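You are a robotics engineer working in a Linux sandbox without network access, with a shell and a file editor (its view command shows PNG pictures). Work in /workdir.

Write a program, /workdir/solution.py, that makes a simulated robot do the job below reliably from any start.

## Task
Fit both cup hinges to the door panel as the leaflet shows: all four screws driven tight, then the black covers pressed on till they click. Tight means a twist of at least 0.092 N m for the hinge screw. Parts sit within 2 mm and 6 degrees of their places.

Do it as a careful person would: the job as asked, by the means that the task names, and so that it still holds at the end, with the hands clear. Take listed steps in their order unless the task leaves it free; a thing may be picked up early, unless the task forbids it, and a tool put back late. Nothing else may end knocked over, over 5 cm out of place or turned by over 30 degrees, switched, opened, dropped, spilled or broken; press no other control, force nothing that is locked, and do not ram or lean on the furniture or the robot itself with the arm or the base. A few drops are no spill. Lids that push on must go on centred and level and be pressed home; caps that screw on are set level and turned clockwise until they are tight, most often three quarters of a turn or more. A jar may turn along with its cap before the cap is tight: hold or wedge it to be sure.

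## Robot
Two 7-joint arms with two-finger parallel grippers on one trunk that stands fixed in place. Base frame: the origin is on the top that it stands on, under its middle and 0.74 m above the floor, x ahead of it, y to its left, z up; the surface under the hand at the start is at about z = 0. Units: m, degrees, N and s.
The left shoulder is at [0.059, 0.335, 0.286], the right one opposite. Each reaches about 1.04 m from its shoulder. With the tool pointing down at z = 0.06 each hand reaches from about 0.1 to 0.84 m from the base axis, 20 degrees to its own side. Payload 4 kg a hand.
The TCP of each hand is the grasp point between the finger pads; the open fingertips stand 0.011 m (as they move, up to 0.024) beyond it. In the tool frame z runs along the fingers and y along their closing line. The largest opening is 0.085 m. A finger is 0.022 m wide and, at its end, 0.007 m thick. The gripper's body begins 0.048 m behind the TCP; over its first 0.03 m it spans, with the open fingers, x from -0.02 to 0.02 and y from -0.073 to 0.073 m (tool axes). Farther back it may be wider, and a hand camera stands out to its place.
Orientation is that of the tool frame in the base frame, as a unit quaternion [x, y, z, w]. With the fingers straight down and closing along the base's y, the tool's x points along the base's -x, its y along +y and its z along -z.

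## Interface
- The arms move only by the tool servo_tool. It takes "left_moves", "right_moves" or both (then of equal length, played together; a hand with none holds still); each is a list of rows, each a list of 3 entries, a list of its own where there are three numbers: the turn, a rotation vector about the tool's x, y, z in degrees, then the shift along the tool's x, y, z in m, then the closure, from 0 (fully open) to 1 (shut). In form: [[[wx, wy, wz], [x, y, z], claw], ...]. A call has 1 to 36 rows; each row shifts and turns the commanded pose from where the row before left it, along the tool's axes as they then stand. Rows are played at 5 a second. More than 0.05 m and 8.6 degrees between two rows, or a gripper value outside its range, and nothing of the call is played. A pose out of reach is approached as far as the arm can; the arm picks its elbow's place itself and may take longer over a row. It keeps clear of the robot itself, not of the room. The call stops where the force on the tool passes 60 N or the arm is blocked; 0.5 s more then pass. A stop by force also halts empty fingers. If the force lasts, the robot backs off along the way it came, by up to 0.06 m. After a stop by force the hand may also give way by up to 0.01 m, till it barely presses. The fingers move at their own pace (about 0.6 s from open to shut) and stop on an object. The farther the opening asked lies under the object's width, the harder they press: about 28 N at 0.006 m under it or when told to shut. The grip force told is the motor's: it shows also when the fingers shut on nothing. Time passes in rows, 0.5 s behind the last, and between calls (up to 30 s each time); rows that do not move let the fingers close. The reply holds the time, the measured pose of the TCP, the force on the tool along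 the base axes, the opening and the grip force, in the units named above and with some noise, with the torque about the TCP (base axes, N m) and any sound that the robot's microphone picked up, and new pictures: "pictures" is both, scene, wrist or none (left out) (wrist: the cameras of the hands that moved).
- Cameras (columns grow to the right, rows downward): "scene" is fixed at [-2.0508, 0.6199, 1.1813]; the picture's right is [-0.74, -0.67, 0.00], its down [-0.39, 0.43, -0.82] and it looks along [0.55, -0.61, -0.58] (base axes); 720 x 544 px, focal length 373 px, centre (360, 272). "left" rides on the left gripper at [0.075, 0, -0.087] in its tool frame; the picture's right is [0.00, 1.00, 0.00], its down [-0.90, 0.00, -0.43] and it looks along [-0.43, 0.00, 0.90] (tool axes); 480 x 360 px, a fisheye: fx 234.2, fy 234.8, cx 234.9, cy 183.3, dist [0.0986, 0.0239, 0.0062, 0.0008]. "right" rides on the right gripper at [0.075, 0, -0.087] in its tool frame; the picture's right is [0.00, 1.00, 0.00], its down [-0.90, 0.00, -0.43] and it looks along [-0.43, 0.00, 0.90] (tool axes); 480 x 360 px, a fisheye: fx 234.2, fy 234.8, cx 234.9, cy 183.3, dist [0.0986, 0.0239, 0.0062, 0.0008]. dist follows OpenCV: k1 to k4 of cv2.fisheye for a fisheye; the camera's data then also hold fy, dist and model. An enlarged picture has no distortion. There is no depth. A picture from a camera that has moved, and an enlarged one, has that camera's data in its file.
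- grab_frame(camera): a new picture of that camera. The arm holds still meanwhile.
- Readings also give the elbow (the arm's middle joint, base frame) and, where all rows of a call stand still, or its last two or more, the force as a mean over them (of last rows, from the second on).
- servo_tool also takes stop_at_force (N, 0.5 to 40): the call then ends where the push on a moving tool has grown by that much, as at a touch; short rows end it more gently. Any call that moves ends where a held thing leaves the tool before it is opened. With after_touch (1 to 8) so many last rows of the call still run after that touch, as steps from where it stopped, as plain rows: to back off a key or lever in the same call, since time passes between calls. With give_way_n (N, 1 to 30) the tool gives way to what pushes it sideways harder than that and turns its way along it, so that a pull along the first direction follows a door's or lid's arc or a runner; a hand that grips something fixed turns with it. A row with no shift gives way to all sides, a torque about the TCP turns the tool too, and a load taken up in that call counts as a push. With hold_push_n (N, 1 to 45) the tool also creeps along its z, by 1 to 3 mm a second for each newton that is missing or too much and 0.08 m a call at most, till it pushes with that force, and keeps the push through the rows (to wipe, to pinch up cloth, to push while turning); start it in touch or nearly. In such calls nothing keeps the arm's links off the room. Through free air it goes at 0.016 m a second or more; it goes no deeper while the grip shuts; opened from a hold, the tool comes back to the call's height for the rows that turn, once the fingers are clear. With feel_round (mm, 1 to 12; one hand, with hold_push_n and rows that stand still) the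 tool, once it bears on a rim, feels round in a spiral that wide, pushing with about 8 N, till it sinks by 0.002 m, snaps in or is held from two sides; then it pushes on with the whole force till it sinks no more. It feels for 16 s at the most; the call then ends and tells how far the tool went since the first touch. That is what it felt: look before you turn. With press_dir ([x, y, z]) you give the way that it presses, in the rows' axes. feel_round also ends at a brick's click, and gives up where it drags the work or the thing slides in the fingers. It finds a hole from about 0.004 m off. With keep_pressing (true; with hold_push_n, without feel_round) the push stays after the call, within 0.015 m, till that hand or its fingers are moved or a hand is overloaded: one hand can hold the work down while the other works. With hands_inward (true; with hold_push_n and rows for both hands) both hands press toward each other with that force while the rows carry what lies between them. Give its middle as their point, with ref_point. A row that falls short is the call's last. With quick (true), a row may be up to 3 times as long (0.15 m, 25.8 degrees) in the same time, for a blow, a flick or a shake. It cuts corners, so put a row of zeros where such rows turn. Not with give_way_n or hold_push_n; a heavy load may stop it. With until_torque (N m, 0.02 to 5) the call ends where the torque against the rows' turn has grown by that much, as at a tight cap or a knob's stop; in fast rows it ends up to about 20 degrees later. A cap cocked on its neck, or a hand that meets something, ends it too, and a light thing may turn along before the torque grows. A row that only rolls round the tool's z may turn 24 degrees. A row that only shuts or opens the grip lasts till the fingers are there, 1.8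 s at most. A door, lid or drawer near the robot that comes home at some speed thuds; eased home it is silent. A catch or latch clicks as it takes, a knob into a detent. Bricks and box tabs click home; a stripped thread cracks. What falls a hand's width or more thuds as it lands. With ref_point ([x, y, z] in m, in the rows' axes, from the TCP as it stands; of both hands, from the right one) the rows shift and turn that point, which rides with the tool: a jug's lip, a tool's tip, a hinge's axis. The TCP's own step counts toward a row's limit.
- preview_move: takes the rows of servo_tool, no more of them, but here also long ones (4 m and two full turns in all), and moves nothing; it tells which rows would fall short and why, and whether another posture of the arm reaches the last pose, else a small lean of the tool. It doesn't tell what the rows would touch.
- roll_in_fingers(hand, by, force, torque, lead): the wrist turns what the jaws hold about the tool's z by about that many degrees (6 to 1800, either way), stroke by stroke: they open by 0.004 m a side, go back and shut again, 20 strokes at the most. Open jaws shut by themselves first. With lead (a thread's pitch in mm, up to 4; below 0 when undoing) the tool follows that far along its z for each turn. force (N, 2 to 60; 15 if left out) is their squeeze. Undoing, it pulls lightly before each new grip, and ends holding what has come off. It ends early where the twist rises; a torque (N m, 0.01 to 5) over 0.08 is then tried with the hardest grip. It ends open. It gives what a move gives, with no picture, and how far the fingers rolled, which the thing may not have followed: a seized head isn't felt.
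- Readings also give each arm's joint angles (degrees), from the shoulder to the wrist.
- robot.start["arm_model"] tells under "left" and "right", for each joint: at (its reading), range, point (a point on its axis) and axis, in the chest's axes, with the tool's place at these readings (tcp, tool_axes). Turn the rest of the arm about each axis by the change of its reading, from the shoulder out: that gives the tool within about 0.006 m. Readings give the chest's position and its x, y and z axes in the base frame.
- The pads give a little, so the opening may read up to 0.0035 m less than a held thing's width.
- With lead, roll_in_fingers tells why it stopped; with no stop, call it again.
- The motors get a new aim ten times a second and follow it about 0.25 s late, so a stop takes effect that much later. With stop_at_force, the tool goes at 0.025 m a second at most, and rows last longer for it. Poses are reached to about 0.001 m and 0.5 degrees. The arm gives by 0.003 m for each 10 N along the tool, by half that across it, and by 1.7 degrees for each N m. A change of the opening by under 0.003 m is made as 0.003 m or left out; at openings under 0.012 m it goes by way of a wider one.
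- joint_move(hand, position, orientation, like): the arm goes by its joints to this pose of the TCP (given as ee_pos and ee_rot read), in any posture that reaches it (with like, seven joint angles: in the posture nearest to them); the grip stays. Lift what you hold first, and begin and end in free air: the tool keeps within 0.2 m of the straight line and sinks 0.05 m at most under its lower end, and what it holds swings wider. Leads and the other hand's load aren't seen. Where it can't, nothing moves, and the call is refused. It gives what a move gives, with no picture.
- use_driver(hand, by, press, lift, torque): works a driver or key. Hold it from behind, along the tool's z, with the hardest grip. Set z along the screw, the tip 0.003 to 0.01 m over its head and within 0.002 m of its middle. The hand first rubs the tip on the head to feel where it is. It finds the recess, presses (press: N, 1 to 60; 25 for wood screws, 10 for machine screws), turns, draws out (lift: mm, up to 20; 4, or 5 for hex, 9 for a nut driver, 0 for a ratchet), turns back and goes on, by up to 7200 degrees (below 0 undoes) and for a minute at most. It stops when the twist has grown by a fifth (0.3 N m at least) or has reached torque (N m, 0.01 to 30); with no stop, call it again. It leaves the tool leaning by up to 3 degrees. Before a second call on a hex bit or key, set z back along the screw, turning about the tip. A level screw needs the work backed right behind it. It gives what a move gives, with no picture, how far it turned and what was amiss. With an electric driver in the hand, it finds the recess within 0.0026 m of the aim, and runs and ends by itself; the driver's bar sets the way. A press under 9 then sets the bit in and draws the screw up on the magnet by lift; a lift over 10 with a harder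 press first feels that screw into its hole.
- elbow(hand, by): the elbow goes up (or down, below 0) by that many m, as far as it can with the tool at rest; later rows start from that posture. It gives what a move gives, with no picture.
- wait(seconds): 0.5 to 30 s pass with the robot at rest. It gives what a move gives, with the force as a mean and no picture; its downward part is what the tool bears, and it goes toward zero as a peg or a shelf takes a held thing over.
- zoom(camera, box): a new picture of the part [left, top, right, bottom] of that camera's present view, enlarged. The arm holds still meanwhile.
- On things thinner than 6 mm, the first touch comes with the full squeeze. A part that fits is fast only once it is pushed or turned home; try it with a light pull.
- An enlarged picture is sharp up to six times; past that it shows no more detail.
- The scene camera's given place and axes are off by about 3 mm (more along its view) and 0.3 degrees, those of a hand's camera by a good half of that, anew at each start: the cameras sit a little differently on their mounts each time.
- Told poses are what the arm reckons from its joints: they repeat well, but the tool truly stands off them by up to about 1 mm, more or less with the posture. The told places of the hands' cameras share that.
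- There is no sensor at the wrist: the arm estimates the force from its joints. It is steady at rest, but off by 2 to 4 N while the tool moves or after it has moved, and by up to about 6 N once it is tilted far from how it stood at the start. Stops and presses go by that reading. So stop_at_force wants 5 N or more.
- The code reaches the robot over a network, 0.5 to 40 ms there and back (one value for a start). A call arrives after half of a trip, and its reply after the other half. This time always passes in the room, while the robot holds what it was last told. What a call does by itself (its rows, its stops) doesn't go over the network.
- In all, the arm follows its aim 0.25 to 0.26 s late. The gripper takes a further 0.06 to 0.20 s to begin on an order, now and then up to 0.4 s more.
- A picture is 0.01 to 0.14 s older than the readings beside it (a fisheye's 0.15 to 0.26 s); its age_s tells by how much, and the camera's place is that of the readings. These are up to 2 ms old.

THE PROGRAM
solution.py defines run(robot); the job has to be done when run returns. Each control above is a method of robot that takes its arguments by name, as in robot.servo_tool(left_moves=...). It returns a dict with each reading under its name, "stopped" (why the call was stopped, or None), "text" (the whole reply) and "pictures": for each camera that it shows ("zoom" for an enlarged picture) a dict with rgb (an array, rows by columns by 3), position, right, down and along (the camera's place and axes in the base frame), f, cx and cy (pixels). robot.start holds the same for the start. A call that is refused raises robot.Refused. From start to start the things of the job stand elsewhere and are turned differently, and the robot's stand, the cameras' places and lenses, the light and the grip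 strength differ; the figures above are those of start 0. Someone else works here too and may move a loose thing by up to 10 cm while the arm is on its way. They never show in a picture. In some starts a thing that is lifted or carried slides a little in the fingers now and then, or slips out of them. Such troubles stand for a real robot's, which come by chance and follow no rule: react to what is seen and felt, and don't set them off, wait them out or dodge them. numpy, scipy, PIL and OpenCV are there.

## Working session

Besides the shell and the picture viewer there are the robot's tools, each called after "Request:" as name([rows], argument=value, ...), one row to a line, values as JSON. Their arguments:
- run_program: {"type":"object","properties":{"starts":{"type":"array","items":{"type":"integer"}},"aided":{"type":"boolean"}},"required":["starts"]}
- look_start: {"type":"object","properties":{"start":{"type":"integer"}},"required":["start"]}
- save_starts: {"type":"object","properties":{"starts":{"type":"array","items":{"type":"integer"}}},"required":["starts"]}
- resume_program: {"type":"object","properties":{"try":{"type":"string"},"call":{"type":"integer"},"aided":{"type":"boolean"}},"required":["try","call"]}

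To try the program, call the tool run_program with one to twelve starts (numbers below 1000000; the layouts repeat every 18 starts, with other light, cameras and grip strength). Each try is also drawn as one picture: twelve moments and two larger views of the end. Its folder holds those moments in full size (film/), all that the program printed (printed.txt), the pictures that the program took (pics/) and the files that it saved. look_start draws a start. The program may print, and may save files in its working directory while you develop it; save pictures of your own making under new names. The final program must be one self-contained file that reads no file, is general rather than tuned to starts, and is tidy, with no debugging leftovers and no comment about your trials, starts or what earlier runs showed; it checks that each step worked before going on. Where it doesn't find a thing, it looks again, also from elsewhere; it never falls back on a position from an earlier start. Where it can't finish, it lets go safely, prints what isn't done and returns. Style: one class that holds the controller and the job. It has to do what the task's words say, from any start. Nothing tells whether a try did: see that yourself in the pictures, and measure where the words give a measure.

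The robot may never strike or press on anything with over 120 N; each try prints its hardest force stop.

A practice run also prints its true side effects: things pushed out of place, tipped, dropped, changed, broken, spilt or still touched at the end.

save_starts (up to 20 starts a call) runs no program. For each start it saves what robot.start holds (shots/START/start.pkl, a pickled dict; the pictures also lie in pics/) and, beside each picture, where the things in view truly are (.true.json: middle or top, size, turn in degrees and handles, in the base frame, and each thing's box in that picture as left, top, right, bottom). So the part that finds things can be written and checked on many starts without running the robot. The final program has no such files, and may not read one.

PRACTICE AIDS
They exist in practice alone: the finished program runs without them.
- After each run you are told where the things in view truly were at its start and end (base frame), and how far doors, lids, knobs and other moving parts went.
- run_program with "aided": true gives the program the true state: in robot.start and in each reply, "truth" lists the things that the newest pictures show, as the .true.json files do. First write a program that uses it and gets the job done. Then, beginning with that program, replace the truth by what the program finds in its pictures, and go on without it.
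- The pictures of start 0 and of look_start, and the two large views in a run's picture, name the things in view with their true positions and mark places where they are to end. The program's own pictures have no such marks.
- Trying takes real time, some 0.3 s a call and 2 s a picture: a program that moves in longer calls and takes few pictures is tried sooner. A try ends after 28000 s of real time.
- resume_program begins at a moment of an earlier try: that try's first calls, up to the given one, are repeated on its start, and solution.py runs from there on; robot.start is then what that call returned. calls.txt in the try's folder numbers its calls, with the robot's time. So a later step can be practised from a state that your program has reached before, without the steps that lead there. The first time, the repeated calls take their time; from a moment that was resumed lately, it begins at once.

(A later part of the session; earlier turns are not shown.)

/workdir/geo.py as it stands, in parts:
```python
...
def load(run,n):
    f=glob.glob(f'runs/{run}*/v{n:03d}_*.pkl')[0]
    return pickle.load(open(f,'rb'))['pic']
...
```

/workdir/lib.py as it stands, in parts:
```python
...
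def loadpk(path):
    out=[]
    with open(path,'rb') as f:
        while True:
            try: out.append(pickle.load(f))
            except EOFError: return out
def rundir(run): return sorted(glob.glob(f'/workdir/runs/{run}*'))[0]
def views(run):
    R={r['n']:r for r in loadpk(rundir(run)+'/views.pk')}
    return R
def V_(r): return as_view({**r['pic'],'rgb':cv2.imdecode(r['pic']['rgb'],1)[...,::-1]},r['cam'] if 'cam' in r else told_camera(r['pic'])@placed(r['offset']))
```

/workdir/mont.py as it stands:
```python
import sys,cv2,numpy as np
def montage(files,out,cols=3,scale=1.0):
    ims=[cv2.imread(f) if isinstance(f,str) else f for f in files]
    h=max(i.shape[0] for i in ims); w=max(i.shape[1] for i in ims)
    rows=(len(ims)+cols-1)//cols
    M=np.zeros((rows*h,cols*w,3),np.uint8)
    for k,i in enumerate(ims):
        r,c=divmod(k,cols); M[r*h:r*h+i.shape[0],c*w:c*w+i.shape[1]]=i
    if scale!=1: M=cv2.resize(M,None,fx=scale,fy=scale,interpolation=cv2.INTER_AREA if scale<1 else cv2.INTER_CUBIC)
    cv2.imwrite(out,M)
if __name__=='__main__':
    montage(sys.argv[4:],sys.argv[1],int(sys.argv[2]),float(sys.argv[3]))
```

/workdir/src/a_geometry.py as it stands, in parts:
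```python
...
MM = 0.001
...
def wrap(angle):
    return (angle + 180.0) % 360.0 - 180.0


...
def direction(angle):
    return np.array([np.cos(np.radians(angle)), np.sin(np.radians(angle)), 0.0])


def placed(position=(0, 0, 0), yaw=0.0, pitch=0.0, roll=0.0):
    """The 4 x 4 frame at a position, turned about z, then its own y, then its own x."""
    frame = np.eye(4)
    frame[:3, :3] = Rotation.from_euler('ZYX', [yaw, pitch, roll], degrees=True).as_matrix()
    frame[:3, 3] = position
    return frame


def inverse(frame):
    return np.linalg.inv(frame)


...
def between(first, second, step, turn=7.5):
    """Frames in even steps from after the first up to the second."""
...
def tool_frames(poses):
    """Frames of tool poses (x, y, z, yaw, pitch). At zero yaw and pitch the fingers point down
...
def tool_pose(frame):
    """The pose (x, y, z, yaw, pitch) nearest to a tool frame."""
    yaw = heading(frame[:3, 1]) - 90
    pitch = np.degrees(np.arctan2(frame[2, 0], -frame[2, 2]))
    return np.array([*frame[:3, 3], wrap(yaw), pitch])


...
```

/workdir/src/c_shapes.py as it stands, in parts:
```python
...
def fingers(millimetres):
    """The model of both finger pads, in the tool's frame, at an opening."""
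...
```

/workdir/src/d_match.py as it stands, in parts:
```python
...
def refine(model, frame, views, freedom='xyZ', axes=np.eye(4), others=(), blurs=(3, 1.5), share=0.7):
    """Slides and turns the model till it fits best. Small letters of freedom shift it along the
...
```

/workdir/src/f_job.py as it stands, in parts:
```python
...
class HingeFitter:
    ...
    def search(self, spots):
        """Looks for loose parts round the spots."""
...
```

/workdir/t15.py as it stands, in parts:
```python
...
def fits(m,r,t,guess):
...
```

Request:
resume_program(try="020_start42", call=241, aided=true)

```text
start 42: the program ran to its end; ended at 464 s after 1 calls; force stops 0; side effects: none; picture: runs/021_start42/film.png
truly, at the start (base frame, m): laminated door panel middle [0.355, 0.065, 0.009], turned -86.0 degrees; cup hinge middle [0.53, -0.207, 0.038], turned 61.0 degrees; cup hinge middle [0.427, -0.214, 0.038], turned -16.0 degrees; hinge screw middle [0.121, -0.012, 0.003], turned -81.0 degrees; hinge screw middle [0.11, 0.125, 0.003], turned 150.0 degrees; hinge screw middle [0.257, -0.143, 0.004], turned -20.0 degrees; hinge screw middle [0.371, -0.123, 0.003], turned 90.0 degrees; hinge cover middle [0.131, -0.156, 0.005], turned 28.0 degrees; hinge cover middle [0.34, -0.204, 0.005], turned 50.0 degrees; plywood drawer bottom middle [0.472, -0.37, 0.084], turned -90.0 degrees; long divider middle [0.439, -0.37, 0.032], turned -90.0 degrees; long divider middle [0.403, -0.37, 0.032], turned -90.0 degrees; short divider middle [0.367, -0.37, 0.032], turned -90.0 degrees; short divider middle [0.331, -0.37, 0.032], turned -90.0 degrees; divider rack middle [0.385, -0.37, 0.013], turned -90.0 degrees; door hinges leaflet middle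 [0.626, 0.071, 0.133], turned -89.0 degrees
truly, at the end (base frame, m): laminated door panel middle [0.356, 0.064, 0.009], turned -85.0 degrees; cup hinge middle [0.441, -0.015, 0.044], turned -84.0 degrees; cup hinge middle [0.428, 0.155, 0.044], turned -84.0 degrees; hinge screw middle [0.121, -0.012, 0.003], turned -81.0 degrees; hinge screw middle [0.11, 0.125, 0.003], turned 150.0 degrees; hinge screw middle [0.432, -0.038, 0.025], turned -134.0 degrees; hinge screw middle [0.371, -0.123, 0.003], turned 90.0 degrees; hinge cover middle [0.131, -0.156, 0.005], turned 28.0 degrees; hinge cover middle [0.34, -0.204, 0.005], turned 50.0 degrees; short divider middle [0.367, -0.37, 0.032], turned -90.0 degrees; short divider middle [0.331, -0.37, 0.032], turned -90.0 degrees; long divider middle [0.403, -0.37, 0.032], turned -90.0 degrees; plywood drawer bottom middle [0.472, -0.37, 0.084], turned -90.0 degrees; short divider middle [0.295, -0.37, 0.032], turned -90.0 degrees; long divider middle [0.439, -0.37, 0.032], turned -90.0 degrees; divider rack middle [0.385, -0.37, 0.013], turned -90.0 degrees
truly, parts that move: way bar (green end pushed in: it drives in; red: o slides from -5 (shut) to 5 (open) mm: 5 at the start, 5 to 5 on the way, 5 at the end
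: None, 'left hand would fall short': 'row 1 (row 1: the arm would meet the other arm; short by 0.103 m and 0.0 degrees; another posture of the arm reaches the last pose)', 'truth': [{'name': 'laminated door panel', 'centre': [0.356, 0.064, 0.009], 'size': [0.3, 0.2, 0.018], 'yaw': -85.0, 'tilt': 0, 'foot_top_z': [0.0, 0.018]}, {'name': 'cup hinge', 'centre': [0.441, -0.015, 0.044], 'size': [0.06, 0.035, 0.076], 'yaw': -84.0, 'tilt': 3, 'foot_top_z': [0.005, 0.083]}, {'name': 'cup hinge', 'centre': [0.428, 0.155, 0.044], 'size': [0.06, 0.035, 0.076], 'yaw': -84.0, 'tilt': 3, 'foot_top_z': [0.005, 0.083]}, {'name': 'hinge screw', 'centre': [0.121, -0.012, 0.003], 'size': [0.009, 0.009, 0.017], 'yaw': -81.0, 'tilt': 79, 'foot_top_z': [-0.004, 0.011]}, {'name': 'hinge screw', 'centre': [0.11, 0.125, 0.003], 'size': [0.009, 0.009, 0.017], 'yaw': 150.0, 'tilt': 79, 'foot_top_z': [-0.004, 0.011]}, {'name': 'hinge screw', 'centre': [0.432, -0.038, 0.025], 'size': [0.009, 0.009, 0.017], 'yaw': -134.0, 'tilt': 0, 'foot_top_z': [0.017, 0.034]}, {'name': 'hinge screw', 'centre': [0.371, -0.123, 0.003], 'size': [0.009, 0.009, 0.017], 'yaw': 90.0, 'tilt': 79, 'foot_top_z': [-0.004, 0.011]}, {'name': 'hinge cover', 'centre': [0.131, -0.156, 0.005], 'size': [0.066, 0.023, 0.01], 'yaw': 28.0, 'tilt': 0, 'foot_top_z': [0.0, 0.011]}, {'name': 'hinge cover', 'centre': [0.34, -0.204, 0.005], 'size': [0.066, 0.023, 0.01], 'yaw': 50.0, 'tilt': 0, 'foot_top_z': [0.0, 0.011]}, {'name': 'short divider', 'centre': [0.367, -0.37, 0.032], 'size': [0.117, 0.005, 0.04], 'yaw': -90.0, 'tilt': 0, 'foot_top_z': [0.012, 0.052]}, {'name': 'short divider', 'centre': [0.331, -0.37, 0.032], 'size': [0.117, 0.005, 0.04], 'yaw': -90.0, 'tilt': 0, 'foot_top_z': [0.012, 0.052]}, {'name': 'long divider', 'centre':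 [0.403, -0.37, 0.032], 'size': [0.188, 0.005, 0.04], 'yaw': -90.0, 'tilt': 0, 'foot_top_z': [0.012, 0.052]}, {'name': 'plywood drawer bottom', 'centre': [0.472, -0.37, 0.084], 'size': [0.193, 0.143, 0.005], 'yaw': -90.0, 'tilt': 93, 'foot_top_z': [0.012, 0.155]}, {'name': 'short divider', 'centre': [0.295, -0.37, 0.032], 'size': [0.117, 0.005, 0.04], 'yaw': -90.0, 'tilt': 0, 'foot_top_z': [0.012, 0.052]}, {'name': 'long divider', 'centre': [0.439, -0.37, 0.032], 'size': [0.188, 0.005, 0.04], 'yaw': -90.0, 'tilt': 0, 'foot_top_z': [0.012, 0.052]}, {'name': 'divider rack', 'centre': [0.385, -0.37, 0.013], 'size': [0.092, 0.216, 0.026], 'yaw': -90.0, 'tilt': 0, 'foot_top_z': [0.0, 0.026]}]}
```

```bash
cd /workdir && cat > dev/p1.py <<'E'

def run(robot):
    f = placed(robot.start['left_ee_pos']); f[:3,:3]=Rotation.from_quat(robot.start['left_ee_rot']).as_matrix()
    print(tool_pose(f).round(3), robot.start['right_joint angles'], robot.start['right_elbow'])
    def rows(fs):
        out=[]; now=f
        for g in fs:
            step = inverse(now) @ g; now=g
            out.append([Rotation.from_matrix(step[:3,:3]).as_rotvec(degrees=True).tolist(), step[:3,3].tolist(), .7])
        return out
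    B=np.array([.059,-.335,0])
    for bearing in (30,60):
      for z in (.03,):
        for cam,pitch in ((0,0),(180,0),(0,-20),(0,-40),(180,20),(180,40),(0,20),(0,40)):
            yaw=wrap(bearing+cam+180)
            a=tool_frames([*(B+.42*direction(bearing))[:2],z+.1,yaw,pitch])
            fs=between(f,a,1,90)
            ds=np.arange(.40,.03,-.015)
            fs2=[tool_frames([*(B+d*direction(bearing))[:2],z,yaw,pitch]) for d in ds]
            r=robot.preview_move(left_moves=rows(fs+fs2)); t=r['left hand would fall short']
            import re
            k=int(re.search(r'\d+',t).group())-1-len(fs) if t and re.search(r'\d+',t) else None
            if k is not None and k>=0:
                w=fs2[k][:3,3]-.3*fs2[k][:3,2]
                print(bearing,cam,pitch,'d',ds[k].round(3),'wrist',np.linalg.norm((w-B)[:2]).round(3),w[2].round(2),re.search(r'\((.*)',t).group(1)[:70])
            else: print(bearing,cam,pitch,k,str(t)[:90])
E
cat src/a_geometry.py dev/p1.py > solution.py
```

```text
(no output)
```

Request:
resume_program(try="020_start42", call=241)

```text
start 42: the program ran to its end; ended at 464 s after 16 calls; force stops 0; side effects: none; picture: runs/022_start42/film.png
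truly, at the start (base frame, m): laminated door panel middle [0.355, 0.065, 0.009], turned -86.0 degrees; cup hinge middle [0.53, -0.207, 0.038], turned 61.0 degrees; cup hinge middle [0.427, -0.214, 0.038], turned -16.0 degrees; hinge screw middle [0.121, -0.012, 0.003], turned -81.0 degrees; hinge screw middle [0.11, 0.125, 0.003], turned 150.0 degrees; hinge screw middle [0.257, -0.143, 0.004], turned -20.0 degrees; hinge screw middle [0.371, -0.123, 0.003], turned 90.0 degrees; hinge cover middle [0.131, -0.156, 0.005], turned 28.0 degrees; hinge cover middle [0.34, -0.204, 0.005], turned 50.0 degrees; plywood drawer bottom middle [0.472, -0.37, 0.084], turned -90.0 degrees; long divider middle [0.439, -0.37, 0.032], turned -90.0 degrees; long divider middle [0.403, -0.37, 0.032], turned -90.0 degrees; short divider middle [0.367, -0.37, 0.032], turned -90.0 degrees; short divider middle [0.331, -0.37, 0.032], turned -90.0 degrees; divider rack middle [0.385, -0.37, 0.013], turned -90.0 degrees; door hinges leaflet middle [0.626, 0.071, 0.133], turned -89.0 degrees
truly, at the end (base frame, m): laminated door panel middle [0.356, 0.064, 0.009], turned -85.0 degrees; cup hinge middle [0.441, -0.015, 0.044], turned -84.0 degrees; cup hinge middle [0.428, 0.155, 0.044], turned -84.0 degrees; hinge screw middle [0.11, 0.125, 0.003], turned 150.0 degrees; hinge screw middle [0.432, -0.038, 0.025], turned -134.0 degrees; hinge screw middle [0.371, -0.123, 0.003], turned 90.0 degrees; hinge cover middle [0.34, -0.204, 0.005], turned 50.0 degrees; short divider middle [0.367, -0.37, 0.032], turned -90.0 degrees; short divider middle [0.331, -0.37, 0.032], turned -90.0 degrees; long divider middle [0.403, -0.37, 0.032], turned -90.0 degrees; plywood drawer bottom middle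 [0.472, -0.37, 0.084], turned -90.0 degrees; short divider middle [0.295, -0.37, 0.032], turned -90.0 degrees; long divider middle [0.439, -0.37, 0.032], turned -90.0 degrees; divider rack middle [0.385, -0.37, 0.013], turned -90.0 degrees; screw block middle [0.195, 0.065, 0.008], turned -90.0 degrees; oak drawer front middle [0.239, -0.615, 0.031], turned -90.0 degrees
[ 3.57000e-01 -1.33000e-01  1.57000e-01 -1.42659e+02  5.38760e+01] [-31.0, 6.4, 28.9, 92.4, -3.4, 81.7, 5.1] [0.1001, -0.3609, 0.7039]
30 0 0 d 0.1 wrist 0.1 0.33 row 22: the arm would meet the other arm; short by 0.015 m and 0.0 deg
30 180 0 -1 row 2, 3, 4, 5, 6, 7, 8, 9, 10, 11, 12, 13, 14, 15, 16, 17, 18, 19, 20, 21, 22, 23, 24, 25
30 0 -20 d 0.07 wrist 0.173 0.31 row 24: the arm would meet the robot's body; short by 0.011 m and 0.0 
30 0 -40 d 0.055 wrist 0.248 0.26 row 26: the arm would meet the robot's body; short by 0.016 m and 0.0 
30 180 20 -2 row 1, 2, 3, 4, 5, 6, 7, 8, 9, 10, 11, 12, 13, 14, 15, 16, 17, 18, 19, 20, 21, 22, 23, 24,
30 180 40 -2 row 1, 2, 3, 4, 5, 6, 7, 8, 9, 10, 11, 12, 13, 14, 15, 16, 17, 18, 19, 20, 21, 22, 23, 24,
30 0 20 d 0.22 wrist 0.117 0.31 row 14: the arm would meet the other arm; short by 0.005 m and 0.0 deg
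30 0 40 d 0.295 wrist 0.102 0.26 row 9: the arm would meet the other arm; short by 0.018 m and 0.0 degr
60 0 0 d 0.1 wrist 0.1 0.33 row 22: the arm would meet the other arm; short by 0.015 m and 0.0 deg
60 180 0 d 0.145 wrist 0.145 0.33 row 20: the arm would meet the robot's body; short by 0.011 m and 0.0 
60 0 -20 d 0.07 wrist 0.173 0.31 row 24: the arm would meet the robot's body; short by 0.01 m and 0.0 d
60 0 -40 d 0.055 wrist 0.248 0.26 row 26: the arm would meet the robot's body; short by 0.016 m and 0.0 
60 180 20 d 0.1 wrist 0.203 0.31 row 23: the arm would meet the robot's body; short by 0.014 m and 0.0 
60 180 40 -1 row 2, 26, 27 (row 2: joint 4 at its end (1 is at the shoulder); short by 0.078 m and 66.0
60 0 20 d 0.205 wrist 0.102 0.31 row 15: the arm would meet the other arm; short by 0.012 m and 0.0 deg
60 0 40 d 0.295 wrist 0.102 0.26 row 9: the arm would meet the other arm; short by 0.012 m and 0.0 degr
```

```bash
cd /workdir && cat runs/022*/printed.txt
```

```text
[ 3.57000e-01 -1.33000e-01  1.57000e-01 -1.42659e+02  5.38760e+01] [-31.0, 6.4, 28.9, 92.4, -3.4, 81.7, 5.1] [0.1001, -0.3609, 0.7039]
30 0 0 d 0.1 wrist 0.1 0.33 row 22: the arm would meet the other arm; short by 0.015 m and 0.0 deg
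30 180 0 -1 row 2, 3, 4, 5, 6, 7, 8, 9, 10, 11, 12, 13, 14, 15, 16, 17, 18, 19, 20, 21, 22, 23, 24, 25
30 0 -20 d 0.07 wrist 0.173 0.31 row 24: the arm would meet the robot's body; short by 0.011 m and 0.0 
30 0 -40 d 0.055 wrist 0.248 0.26 row 26: the arm would meet the robot's body; short by 0.016 m and 0.0 
30 180 20 -2 row 1, 2, 3, 4, 5, 6, 7, 8, 9, 10, 11, 12, 13, 14, 15, 16, 17, 18, 19, 20, 21, 22, 23, 24,
30 180 40 -2 row 1, 2, 3, 4, 5, 6, 7, 8, 9, 10, 11, 12, 13, 14, 15, 16, 17, 18, 19, 20, 21, 22, 23, 24,
30 0 20 d 0.22 wrist 0.117 0.31 row 14: the arm would meet the other arm; short by 0.005 m and 0.0 deg
30 0 40 d 0.295 wrist 0.102 0.26 row 9: the arm would meet the other arm; short by 0.018 m and 0.0 degr
60 0 0 d 0.1 wrist 0.1 0.33 row 22: the arm would meet the other arm; short by 0.015 m and 0.0 deg
60 180 0 d 0.145 wrist 0.145 0.33 row 20: the arm would meet the robot's body; short by 0.011 m and 0.0 
60 0 -20 d 0.07 wrist 0.173 0.31 row 24: the arm would meet the robot's body; short by 0.01 m and 0.0 d
60 0 -40 d 0.055 wrist 0.248 0.26 row 26: the arm would meet the robot's body; short by 0.016 m and 0.0 
60 180 20 d 0.1 wrist 0.203 0.31 row 23: the arm would meet the robot's body; short by 0.014 m and 0.0 
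60 180 40 -1 row 2, 26, 27 (row 2: joint 4 at its end (1 is at the shoulder); short by 0.078 m and 66.0
60 0 20 d 0.205 wrist 0.102 0.31 row 15: the arm would meet the other arm; short by 0.012 m and 0.0 deg
60 0 40 d 0.295 wrist 0.102 0.26 row 9: the arm would meet the other arm; short by 0.012 m and 0.0 degr
```

```bash
cd /workdir && for r in 36 37 39 40 42 44; do echo == $r; awk '/> stand_screw/{on=1} /> drive_screw|> fit_hinge|> fit_cover/{on=0} on' runs/020_start$r/log.txt | grep -E 'stand_screw|lower (True|False).*load \(|TROUBLE|fit refine (SCREW|joined)|fit match SCREW.*\|[-0-9.]* -?0.0 -?0.0\)' | awk '/fit refine joined/{j=$0;next} /fit refine SCREW/{s=$0;next} /lower/{ if(j!=""){print j; j=""} } {print}' | sed -e 's/ from .*//; s/F \[[^]]*, \([-0-9.]*\)\]/Fz \1/; s/  */ /g' | cut -c1-130 | grep -v 'fell short' | uniq -f2 | head -34; done
```

```text
== 36
 155.6 c108 > stand_screw l the right screw of the right hinge
 165.2 c113 !! TROUBLE in locate : a screw is not where it was seen
 167.3 c114 > stand_screw l the right screw of the right hinge
 187.8 c128 !! TROUBLE in locate : a screw is not where it was seen
 190.1 c129 > stand_screw l the right screw of the right hinge
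 259.6 c160 lower False (243.7 208.6 43.4|150 0) Fz 2.3 load (250.0 205.0 22.9|-29.3 78.7 1.0)
 298.1 c186 fit refine joined (305.6 115.2 0.0|0.3 0.0 0.0) 0.38
 314.6 c199 lower True (359.9 8.6 49.9|0 -17) Fz 0.8 load (374.0 8.2 31.3|0.1 0.2 -0.0)
 319.0 c203 fit match SCREW (374.4 8.1 30.9|-1.8 0.0 0.0) 0.22
 319.0 c203 > stand_screw r the left screw of the right hinge
 360.4 c218 > stand_screw l the left screw of the right hinge
 391.5 c235 lower False (295.7 24.7 45.9|120 -20) Fz -0.7 load (295.9 24.6 22.1|119.3 79.0 -1.0)
 442.7 c260 fit refine joined (305.0 114.8 0.0|0.9 0.0 0.0) 0.28
 459.0 c273 lower True (364.9 68.2 50.1|-59 -25) Fz 3.0 load (373.8 53.8 34.4|-59.1 -0.2 -0.0)
 475.6 c286 lower True (365.7 67.8 46.9|-59 -25) Fz 3.2 load (374.5 53.5 31.0|-59.1 0.3 0.0)
 480.4 c290 fit match SCREW (374.8 52.9 30.9|-63.3 0.0 0.0) 0.25
 480.4 c290 > stand_screw r the right screw of the left hinge
 523.0 c312 lower False (245.6 26.8 45.1|-30 -35) Fz 2.5 load (250.6 23.9 22.4|-30.3 78.8 -0.2)
 565.8 c346 fit refine joined (310.0 114.1 0.0|2.2 0.0 0.0) 0.37
 583.0 c359 lower True (361.4 178.2 50.7|2 -17) Fz 0.9 load (375.6 179.1 31.6|2.2 -0.4 -0.2)
 587.6 c363 fit match SCREW (375.3 179.2 30.9|4.1 0.0 0.0) 0.29
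 587.6 c363 > stand_screw r the left screw of the left hinge
 630.0 c384 lower False (252.5 202.4 45.8|-30 -20) Fz 3.5 load (252.1 202.7 22.6|-28.8 79.0 1.4)
 662.7 c409 fit refine joined (305.7 117.1 0.0|-0.3 0.0 0.0) 0.30
 667.9 c412 lower True (362.2 232.2 50.8|-30 -17) Fz 1.1 load (374.4 224.7 31.7|-30.3 0.1 0.3)
 672.7 c416 fit match SCREW (374.9 224.6 30.9|-24.2 0.0 0.0) 0.26
== 37
 180.1 c106 > stand_screw l the right screw of the right hinge
 227.8 c130 fit refine joined (400.8 48.7 0.0|-0.9 0.0 0.0) 0.26
 232.4 c133 lower True (466.3 -74.0 52.8|89 -17) Fz 1.2 load (466.3 -59.7 34.0|89.3 0.0 0.1)
 243.9 c142 lower True (467.8 -74.4 50.3|89 -17) Fz 1.1 load (468.0 -60.1 31.6|88.9 -0.0 -0.0)
 248.4 c146 fit match SCREW (468.1 -59.0 30.9|86.2 0.0 0.0) 0.19
 248.4 c146 > stand_screw r the left screw of the right hinge
 307.7 c170 lower False (389.3 -41.1 43.1|-150 0) Fz -0.2 load (389.8 -41.0 22.0|-147.8 79.2 2.3)
 322.7 c182 !! TROUBLE in take : the screw lies otherwise than it seemed
 324.9 c183 > stand_screw l the left screw of the right hinge
 348.9 c192 !! TROUBLE in take : the screw lies otherwise than it seemed
 350.9 c193 > stand_screw r the left screw of the right hinge
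 360.5 c197 !! TROUBLE in locate : a screw is not where it was seen
 362.5 c198 > stand_screw r the left screw of the right hinge
 418.0 c231 fit refine joined (401.7 48.0 0.0|-1.0 0.0 0.0) 0.30
 424.5 c235 lower True (454.2 -23.8 51.2|29 -25) Fz 2.0 load (468.7 -16.0 34.5|28.6 -0.1 -0.1)
 439.9 c248 lower True (454.1 -24.3 51.1|29 -25) Fz 1.6 load (468.5 -16.4 34.3|29.1 -0.1 -0.0)
 447.1 c253 lower True (454.8 -22.6 48.2|29 -25) Fz 1.6 load (469.1 -14.7 31.3|29.2 0.3 0.0)
 451.9 c257 fit match SCREW (470.4 -15.2 30.9|28.7 0.0 0.0) 0.28
 451.9 c257 > stand_screw l the right screw of the left hinge
 459.9 c262 !! TROUBLE in locate : a screw is not where it was seen
 462.1 c263 > stand_screw l the right screw of the left hinge
 534.1 c297 lower False (392.0 48.5 43.7|150 0) Fz 2.1 load (391.8 48.6 22.6|149.6 79.1 -0.2)
 564.5 c317 lower False (346.4 49.2 42.9|150 -0) Fz 2.5 load (346.6 49.1 22.2|150.0 78.9 0.2)
 601.4 c342 lower False (345.8 -41.0 42.6|120 -0) Fz 0.2 load (345.7 -40.9 22.2|120.8 79.0 0.8)
 604.3 c344 !! TROUBLE in fetch : no way to take the screw was found
 605.8 c345 > stand_screw r the right screw of the left hinge
 639.5 c365 fit refine joined (406.5 45.4 0.0|1.0 0.0 0.0) 0.34
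 645.2 c368 lower True (455.9 109.1 48.9|1 -25) Fz 1.9 load (472.6 109.2 32.4|1.0 0.0 -0.1)
 661.3 c381 lower True (457.2 108.8 48.7|1 -25) Fz 2.9 load (473.9 109.0 32.3|1.0 -0.1 0.0)
 668.7 c386 lower True (456.8 109.3 48.8|1 -25) Fz 1.8 load (473.5 109.5 32.4|0.9 -0.2 0.1)
 685.3 c399 lower True (457.2 110.0 49.3|1 -25) Fz 1.3 load (473.9 110.5 32.8|1.4 0.0 0.5)
 696.6 c407 lower False (455.8 108.8 49.1|1 -26) Fz 5.6 load (472.7 109.0 32.8|0.9 -0.7 0.1)
 704.5 c412 lower True (456.4 108.1 49.3|1 -25) Fz 1.4 load (473.2 108.3 33.0|0.9 -0.4 0.1)
 712.9 c418 lower True (456.9 108.3 49.5|1 -25) Fz 1.1 load (473.7 108.5 33.1|0.9 -0.3 0.1)
== 39
== 40
 287.0 c191 > stand_screw l the right screw of the right hinge
 317.9 c213 fit refine joined (307.4 166.6 0.0|8.9 0.0 0.0) 0.39
 332.4 c224 lower True (378.0 60.6 49.0|38 -25) Fz 3.2 load (391.0 70.8 31.6|38.4 -0.1 0.2)
 337.4 c228 fit match SCREW (391.7 71.7 30.9|36.8 0.0 0.0) 0.29
 337.4 c228 > stand_screw l the left screw of the right hinge
 383.9 c250 fit refine joined (307.4 166.0 0.0|9.3 0.0 0.0) 0.35
 397.4 c260 lower True (368.3 120.8 48.4|-21 -25) Fz 1.5 load (384.1 115.0 32.1|-20.6 -0.0 0.4)
 412.8 c273 lower True (369.1 122.0 51.0|-21 -25) Fz 0.8 load (384.9 116.1 34.8|-20.5 -0.2 -0.1)
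 428.1 c286 lower True (369.3 122.8 49.5|-21 -25) Fz 2.4 load (384.9 116.8 33.1|-21.1 0.5 -0.1)
 435.3 c291 lower True (368.4 122.0 48.4|-21 -25) Fz 1.4 load (384.3 116.1 32.2|-20.5 -0.3 -0.1)
 442.7 c296 lower True (368.1 121.4 48.4|-21 -25) Fz 1.1 load (383.9 115.6 32.2|-20.6 -0.2 0.1)
 448.0 c299 lower True (368.7 120.2 48.6|-21 -25) Fz 0.7 load (384.6 114.3 32.4|-20.6 -0.4 0.1)
 464.5 c312 lower True (368.8 120.0 49.2|-21 -25) Fz 0.3 load (384.6 114.1 33.0|-20.7 -0.2 -0.1)
 465.7 c313 !! TROUBLE in stand_screw : the screw did not go into its hole
 467.2 c314 > stand_screw r the left screw of the right hinge
 478.7 c324 !! TROUBLE in locate_panel : the panel is not where it was seen
 478.7 c324 > stand_screw r the left screw of the right hinge
 478.7 c324 !! TROUBLE in bring : no way to bring the screw was found
 478.7 c324 > stand_screw r the left screw of the right hinge
 478.7 c324 !! TROUBLE in bring : no way to bring the screw was found
 478.7 c324 > stand_screw r the left screw of the right hinge
 478.7 c324 !! TROUBLE in bring : no way to bring the screw was found
 478.7 c324 > stand_screw r the left screw of the right hinge
 478.7 c324 !! TROUBLE in bring : no way to bring the screw was found
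 478.7 c324 > stand_screw r the left screw of the right hinge
 478.7 c324 !! TROUBLE in bring : no way to bring the screw was found
 478.7 c324 > stand_screw r the left screw of the right hinge
 478.7 c324 !! TROUBLE in bring : no way to bring the screw was found
== 42
 198.8 c111 > stand_screw r the right screw of the right hinge
 206.6 c116 !! TROUBLE in locate : a screw is not where it was seen
 208.6 c117 > stand_screw r the right screw of the right hinge
 244.8 c135 !! TROUBLE in locate : a screw is not where it was seen
 246.9 c136 > stand_screw r the right screw of the right hinge
 293.4 c159 !! TROUBLE in take : the screw lies otherwise than it seemed
 295.5 c160 > stand_screw l the right screw of the right hinge
 319.1 c169 !! TROUBLE in take : the screw lies otherwise than it seemed
 321.2 c170 > stand_screw r the right screw of the right hinge
 352.8 c186 lower False (352.6 -27.2 45.6|-120 -20) Fz 2.9 load (352.7 -27.2 22.5|-119.5 79.1 0.7)
 404.1 c214 fit refine joined (355.5 64.3 0.0|4.3 0.0 0.0) 0.28
 410.0 c217 lower True (423.4 -52.6 47.4|64 -25) Fz 2.1 load (431.6 -37.8 31.7|64.3 -0.1 0.1)
 414.5 c221 fit match SCREW (432.0 -36.9 30.9|62.9 0.0 0.0) 0.17
 414.5 c221 > stand_screw l the left screw of the right hinge
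 442.7 c234 !! TROUBLE in take : the screw lies otherwise than it seemed
 444.8 c235 > stand_screw r the left screw of the right hinge
 465.6 c242 > stand_screw l the left screw of the right hinge
== 44
 164.7 c110 > stand_screw l the right screw of the right hinge
 171.9 c114 !! TROUBLE in locate : a screw is not where it was seen
 174.0 c115 > stand_screw l the right screw of the right hinge
 198.5 c133 !! TROUBLE in take : the screw lies otherwise than it seemed
 200.7 c134 > stand_screw l the right screw of the right hinge
 213.0 c139 !! TROUBLE in take : the screw lies otherwise than it seemed
 215.2 c140 > stand_screw l the right screw of the right hinge
 243.6 c160 fit refine joined (297.3 121.7 0.0|-0.5 0.0 0.0) 0.25
 249.6 c164 lower True (363.7 -3.3 50.2|90 -25) Fz 2.1 load (363.9 13.5 34.3|89.5 -0.2 0.1)
 263.6 c176 lower True (365.1 -3.2 50.4|89 -25) Fz 2.1 load (365.4 13.5 34.4|89.4 0.2 -0.2)
 277.6 c187 lower True (364.9 -3.0 46.9|90 -25) Fz 1.9 load (365.1 13.8 31.0|89.5 -0.2 0.1)
 282.1 c191 fit match SCREW (365.2 14.7 30.9|96.9 0.0 0.0) 0.17
 282.1 c191 > stand_screw l the left screw of the right hinge
 302.8 c202 !! TROUBLE in take : the screw lies otherwise than it seemed
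 304.8 c203 > stand_screw l the left screw of the right hinge
 310.2 c206 !! TROUBLE in take : the screw lies otherwise than it seemed
 312.2 c207 > stand_screw l the left screw of the right hinge
 347.4 c225 lower False (241.1 32.0 43.2|150 0) Fz 1.0 load (241.4 31.9 22.7|-29.8 79.0 -0.0)
 360.3 c233 !! TROUBLE in locate : a screw is not where it was seen
 362.3 c234 > stand_screw l the left screw of the right hinge
 406.4 c255 !! TROUBLE in locate : a screw is not where it was seen
 408.6 c256 > stand_screw r the left screw of the right hinge
 467.4 c290 lower False (286.3 31.6 43.6|-60 0) Fz 0.9 load (286.2 31.8 23.0|119.8 78.8 -0.2)
 504.8 c311 fit refine joined (299.7 121.1 0.0|-0.5 0.0 0.0) 0.33
 519.3 c322 lower True (352.7 66.0 48.1|-30 -25) Fz 2.4 load (366.8 57.6 31.3|-30.2 -0.2 0.0)
 524.0 c326 fit match SCREW (366.7 57.5 30.9|-31.9 0.0 0.0) 0.30
 524.0 c326 > stand_screw r the right screw of the left hinge
 532.7 c331 !! TROUBLE in locate : a screw is not where it was seen
 534.8 c332 > stand_screw r the right screw of the left hinge
 565.1 c354 fit refine joined (300.2 120.1 0.0|0.2 0.0 0.0) 0.34
 581.0 c366 lower True (356.7 176.5 50.2|30 -17) Fz 2.1 load (368.6 183.5 31.1|30.2 0.2 0.1)
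 585.6 c370 fit match SCREW (368.3 183.2 30.9|28.8 0.0 0.0) 0.31
 585.6 c370 > stand_screw r the left screw of the left hinge
 596.6 c375 !! TROUBLE in locate : a screw is not where it was seen
```

```bash
cd /workdir
mkdir -p old && cp -r src old/src4 && python - <<'E'
from lib import *
# lean of the seated hinge, from the check views
for run in ('020_start36','020_start37','020_start40','020_start42','020_start44'):
    R=views(run); F=loadpk(rundir(run)+'/fits.pk')
    for f in F:
        if f['model']=='HINGE' and f['ctx'][-1]=='fit_hinge':
            r=R[f['n']-1]; v=V_(r); oth=[(fingers(round(r['opening']/MM)),r['tool'])]
            P=[t[1] for t in r['things'] if t[0]=='PANEL'][0]; oth.append((PANEL,P))
            g=f['guess']; out=[]
            for lean in (0,1.5,3,4.5):
                h=g@placed((-.001,0,.0115),pitch=lean)@placed((.001,0,-.0115))
                fr,s=refine(HINGE,h,[v],others=oth); out.append('%.2f %s'%(s,(inverse(h)@fr)[:2,3].__mul__(1000).round(1)))
            print(run[-2:],f['n'],*out,sep=' | ')
E
python - <<'E'
import json,glob
T=json.load(open(glob.glob('/workdir/shots/0/**/*scene*.true.json',recursive=True)[0]))
T=T if isinstance(T,list) else T.get('things',T)
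for t in T:
    if 'driver' in t['name'] or 'bar' in t['name'] or 'block' in t['name']: print(t)
E
```

```text
36 | 33 | 0.47 [ 0.7 -0. ] | 0.53 [0.6 0.1] | 0.60 [0.4 0. ] | 0.56 [0.3 0. ]
36 | 39 | 0.38 [ 0.1 -0.2] | 0.41 [ 0.  -0.1] | 0.44 [ 0. -0.] | 0.45 [-0.1 -0. ]
37 | 33 | 0.46 [0.8 0.1] | 0.53 [0.6 0.1] | 0.57 [0.6 0.1] | 0.58 [0.4 0.1]
37 | 39 | 0.38 [ 0.3 -0.3] | 0.43 [ 0.3 -0.3] | 0.54 [ 0.2 -0.3] | 0.49 [ 0.1 -0.3]
40 | 33 | 0.41 [ 0.2 -0.3] | 0.48 [ 0.2 -0.2] | 0.56 [ 0.1 -0.2] | 0.48 [ 0.2 -0.2]
40 | 46 | 0.35 [ 0.1 -1.2] | 0.41 [ 0.1 -1.4] | 0.51 [ 0.1 -1.4] | 0.44 [ 0.  -1.4]
42 | 33 | 0.48 [0.6 0.1] | 0.53 [0.5 0.1] | 0.57 [0.4 0.2] | 0.55 [0.2 0.2]
42 | 39 | 0.50 [ 0.7 -0.2] | 0.54 [ 0.6 -0.2] | 0.61 [ 0.5 -0.1] | 0.62 [ 0.3 -0.2]
44 | 33 | 0.36 [ 0.2 -0.1] | 0.42 [ 0.2 -0.1] | 0.51 [ 0.1 -0.1] | 0.45 [ 0.  -0.1]
44 | 39 | 0.39 [ 0.1 -0.1] | 0.45 [ 0.1 -0. ] | 0.49 [0.1 0. ] | 0.40 [-0.  0.]
{'name': 'electric cross screwdriver', 'centre': [0.38, 0.332, 0.159], 'size': [0.042, 0.042, 0.134], 'yaw': 0.0, 'tilt': 0, 'foot_top_z': [0.092, 0.226]}
{'name': 'way bar (green end pushed in: it drives in; red: o', 'centre': [0.38, 0.327, 0.108], 'moves': 'slides', 'axis': [0.0, -1.0, -0.01], 'now': 0.005, 'shut_open': [-0.005, 0.005]}
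{'name': 'electric cross screwdriver shaft', 'centre': [0.38, 0.333, 0.055], 'moves': 'turns', 'axis': [0.0, -0.01, 1.0], 'pivot': [0.38, 0.333, 0.006], 'now': -0.0, 'shut_open': [0.0, 360.0]}
{'name': 'tool block', 'centre': [0.38, 0.333, 0.035], 'size': [0.105, 0.07, 0.07], 'yaw': 0.0, 'tilt': 0, 'foot_top_z': [0.0, 0.07], 'box': [69, 243, 84, 264]}
```

```bash
cd /workdir && grep -h -A1 'use_driver' runs/020_start44/log.txt | cut -c1-330 | head -8; grep -n 'locate_driver\|drive_screw\|return_driver\|fit_cover\| view ' runs/020_start44/log.txt | awk '/locate_driver/{on=1} on' | cut -c1-60 | head -50 | awk '{printf "%s %s %s | ", $3,$4,$5}'
```

```text
 796.0 c485     * use_driver stop: the twist has grown heard: click turned 0.0 (366.9 13.5 220.2|30 1) F [-1.5, -0.2, -5.5] T [0.07, -0.15, 0.18] open 0.0424
 796.0 c485     text time: 796.0 left_ee_pos: [0.3669, 0.0135, 0.2202] left_ee_rot: [-0.262, 0.965, 0.0, -0.012] left_for {'stopped': 'the twist has grown', 'time': 796.0, 'heard': 'click', 'turned': 0.0}
--
 840.7 c501     * use_driver stop: the twist has grown heard: click turned 0.0 (367.2 58.6 220.1|30 1) F [-2.3, -0.1, -4.6] T [-0.27, -0.12, 0.06] open 0.042
 840.7 c501     text time: 840.7 left_ee_pos: [0.3672, 0.0586, 0.2201] left_ee_rot: [-0.261, 0.965, -0.001, -0.012] left_ {'stopped': 'the twist has grown', 'time': 840.7, 'heard': 'click', 'turned': 0.0}
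--
 888.8 c519     * use_driver stop: the twist has grown heard: click turned 0.0 (365.1 183.2 224.9|31 0) F [-1.5, -0.3, -7.2] T [-0.28, -0.08, 0.22] open 0.042
 888.8 c519     text time: 888.8 left_ee_pos: [0.3651, 0.1832, 0.2249] left_ee_rot: [-0.265, 0.964, -0.004, -0.002] left_ {'stopped': 'the twist has grown', 'time': 888.8, 'heard': 'click', 'turned': 0.0}
c467 >>>> locate_driver | c468 view 102 | c477 view 103 | c478 view 104 | c479 view 105 | c491 > drive_screw | c496 view 106 | c497 view 107 | c498 view 108 | c507 > drive_screw | c511 view 109 | c512 view 110 | c513 view 111 | c525 > drive_screw | c529 view 112 | c530 view 113 | c531 view 114 | c543 > return_driver | c546 view 115 | c547 view 116 | c554 > fit_cover | c558 view 117 | c568 view 118 | c569 view 119 | c570 view 120 | > fit_cover l | view 121 [('panel', | view 122 [('panel', | view 123 [('panel', | view 124 [('panel', | view 125 [('panel', | 
```

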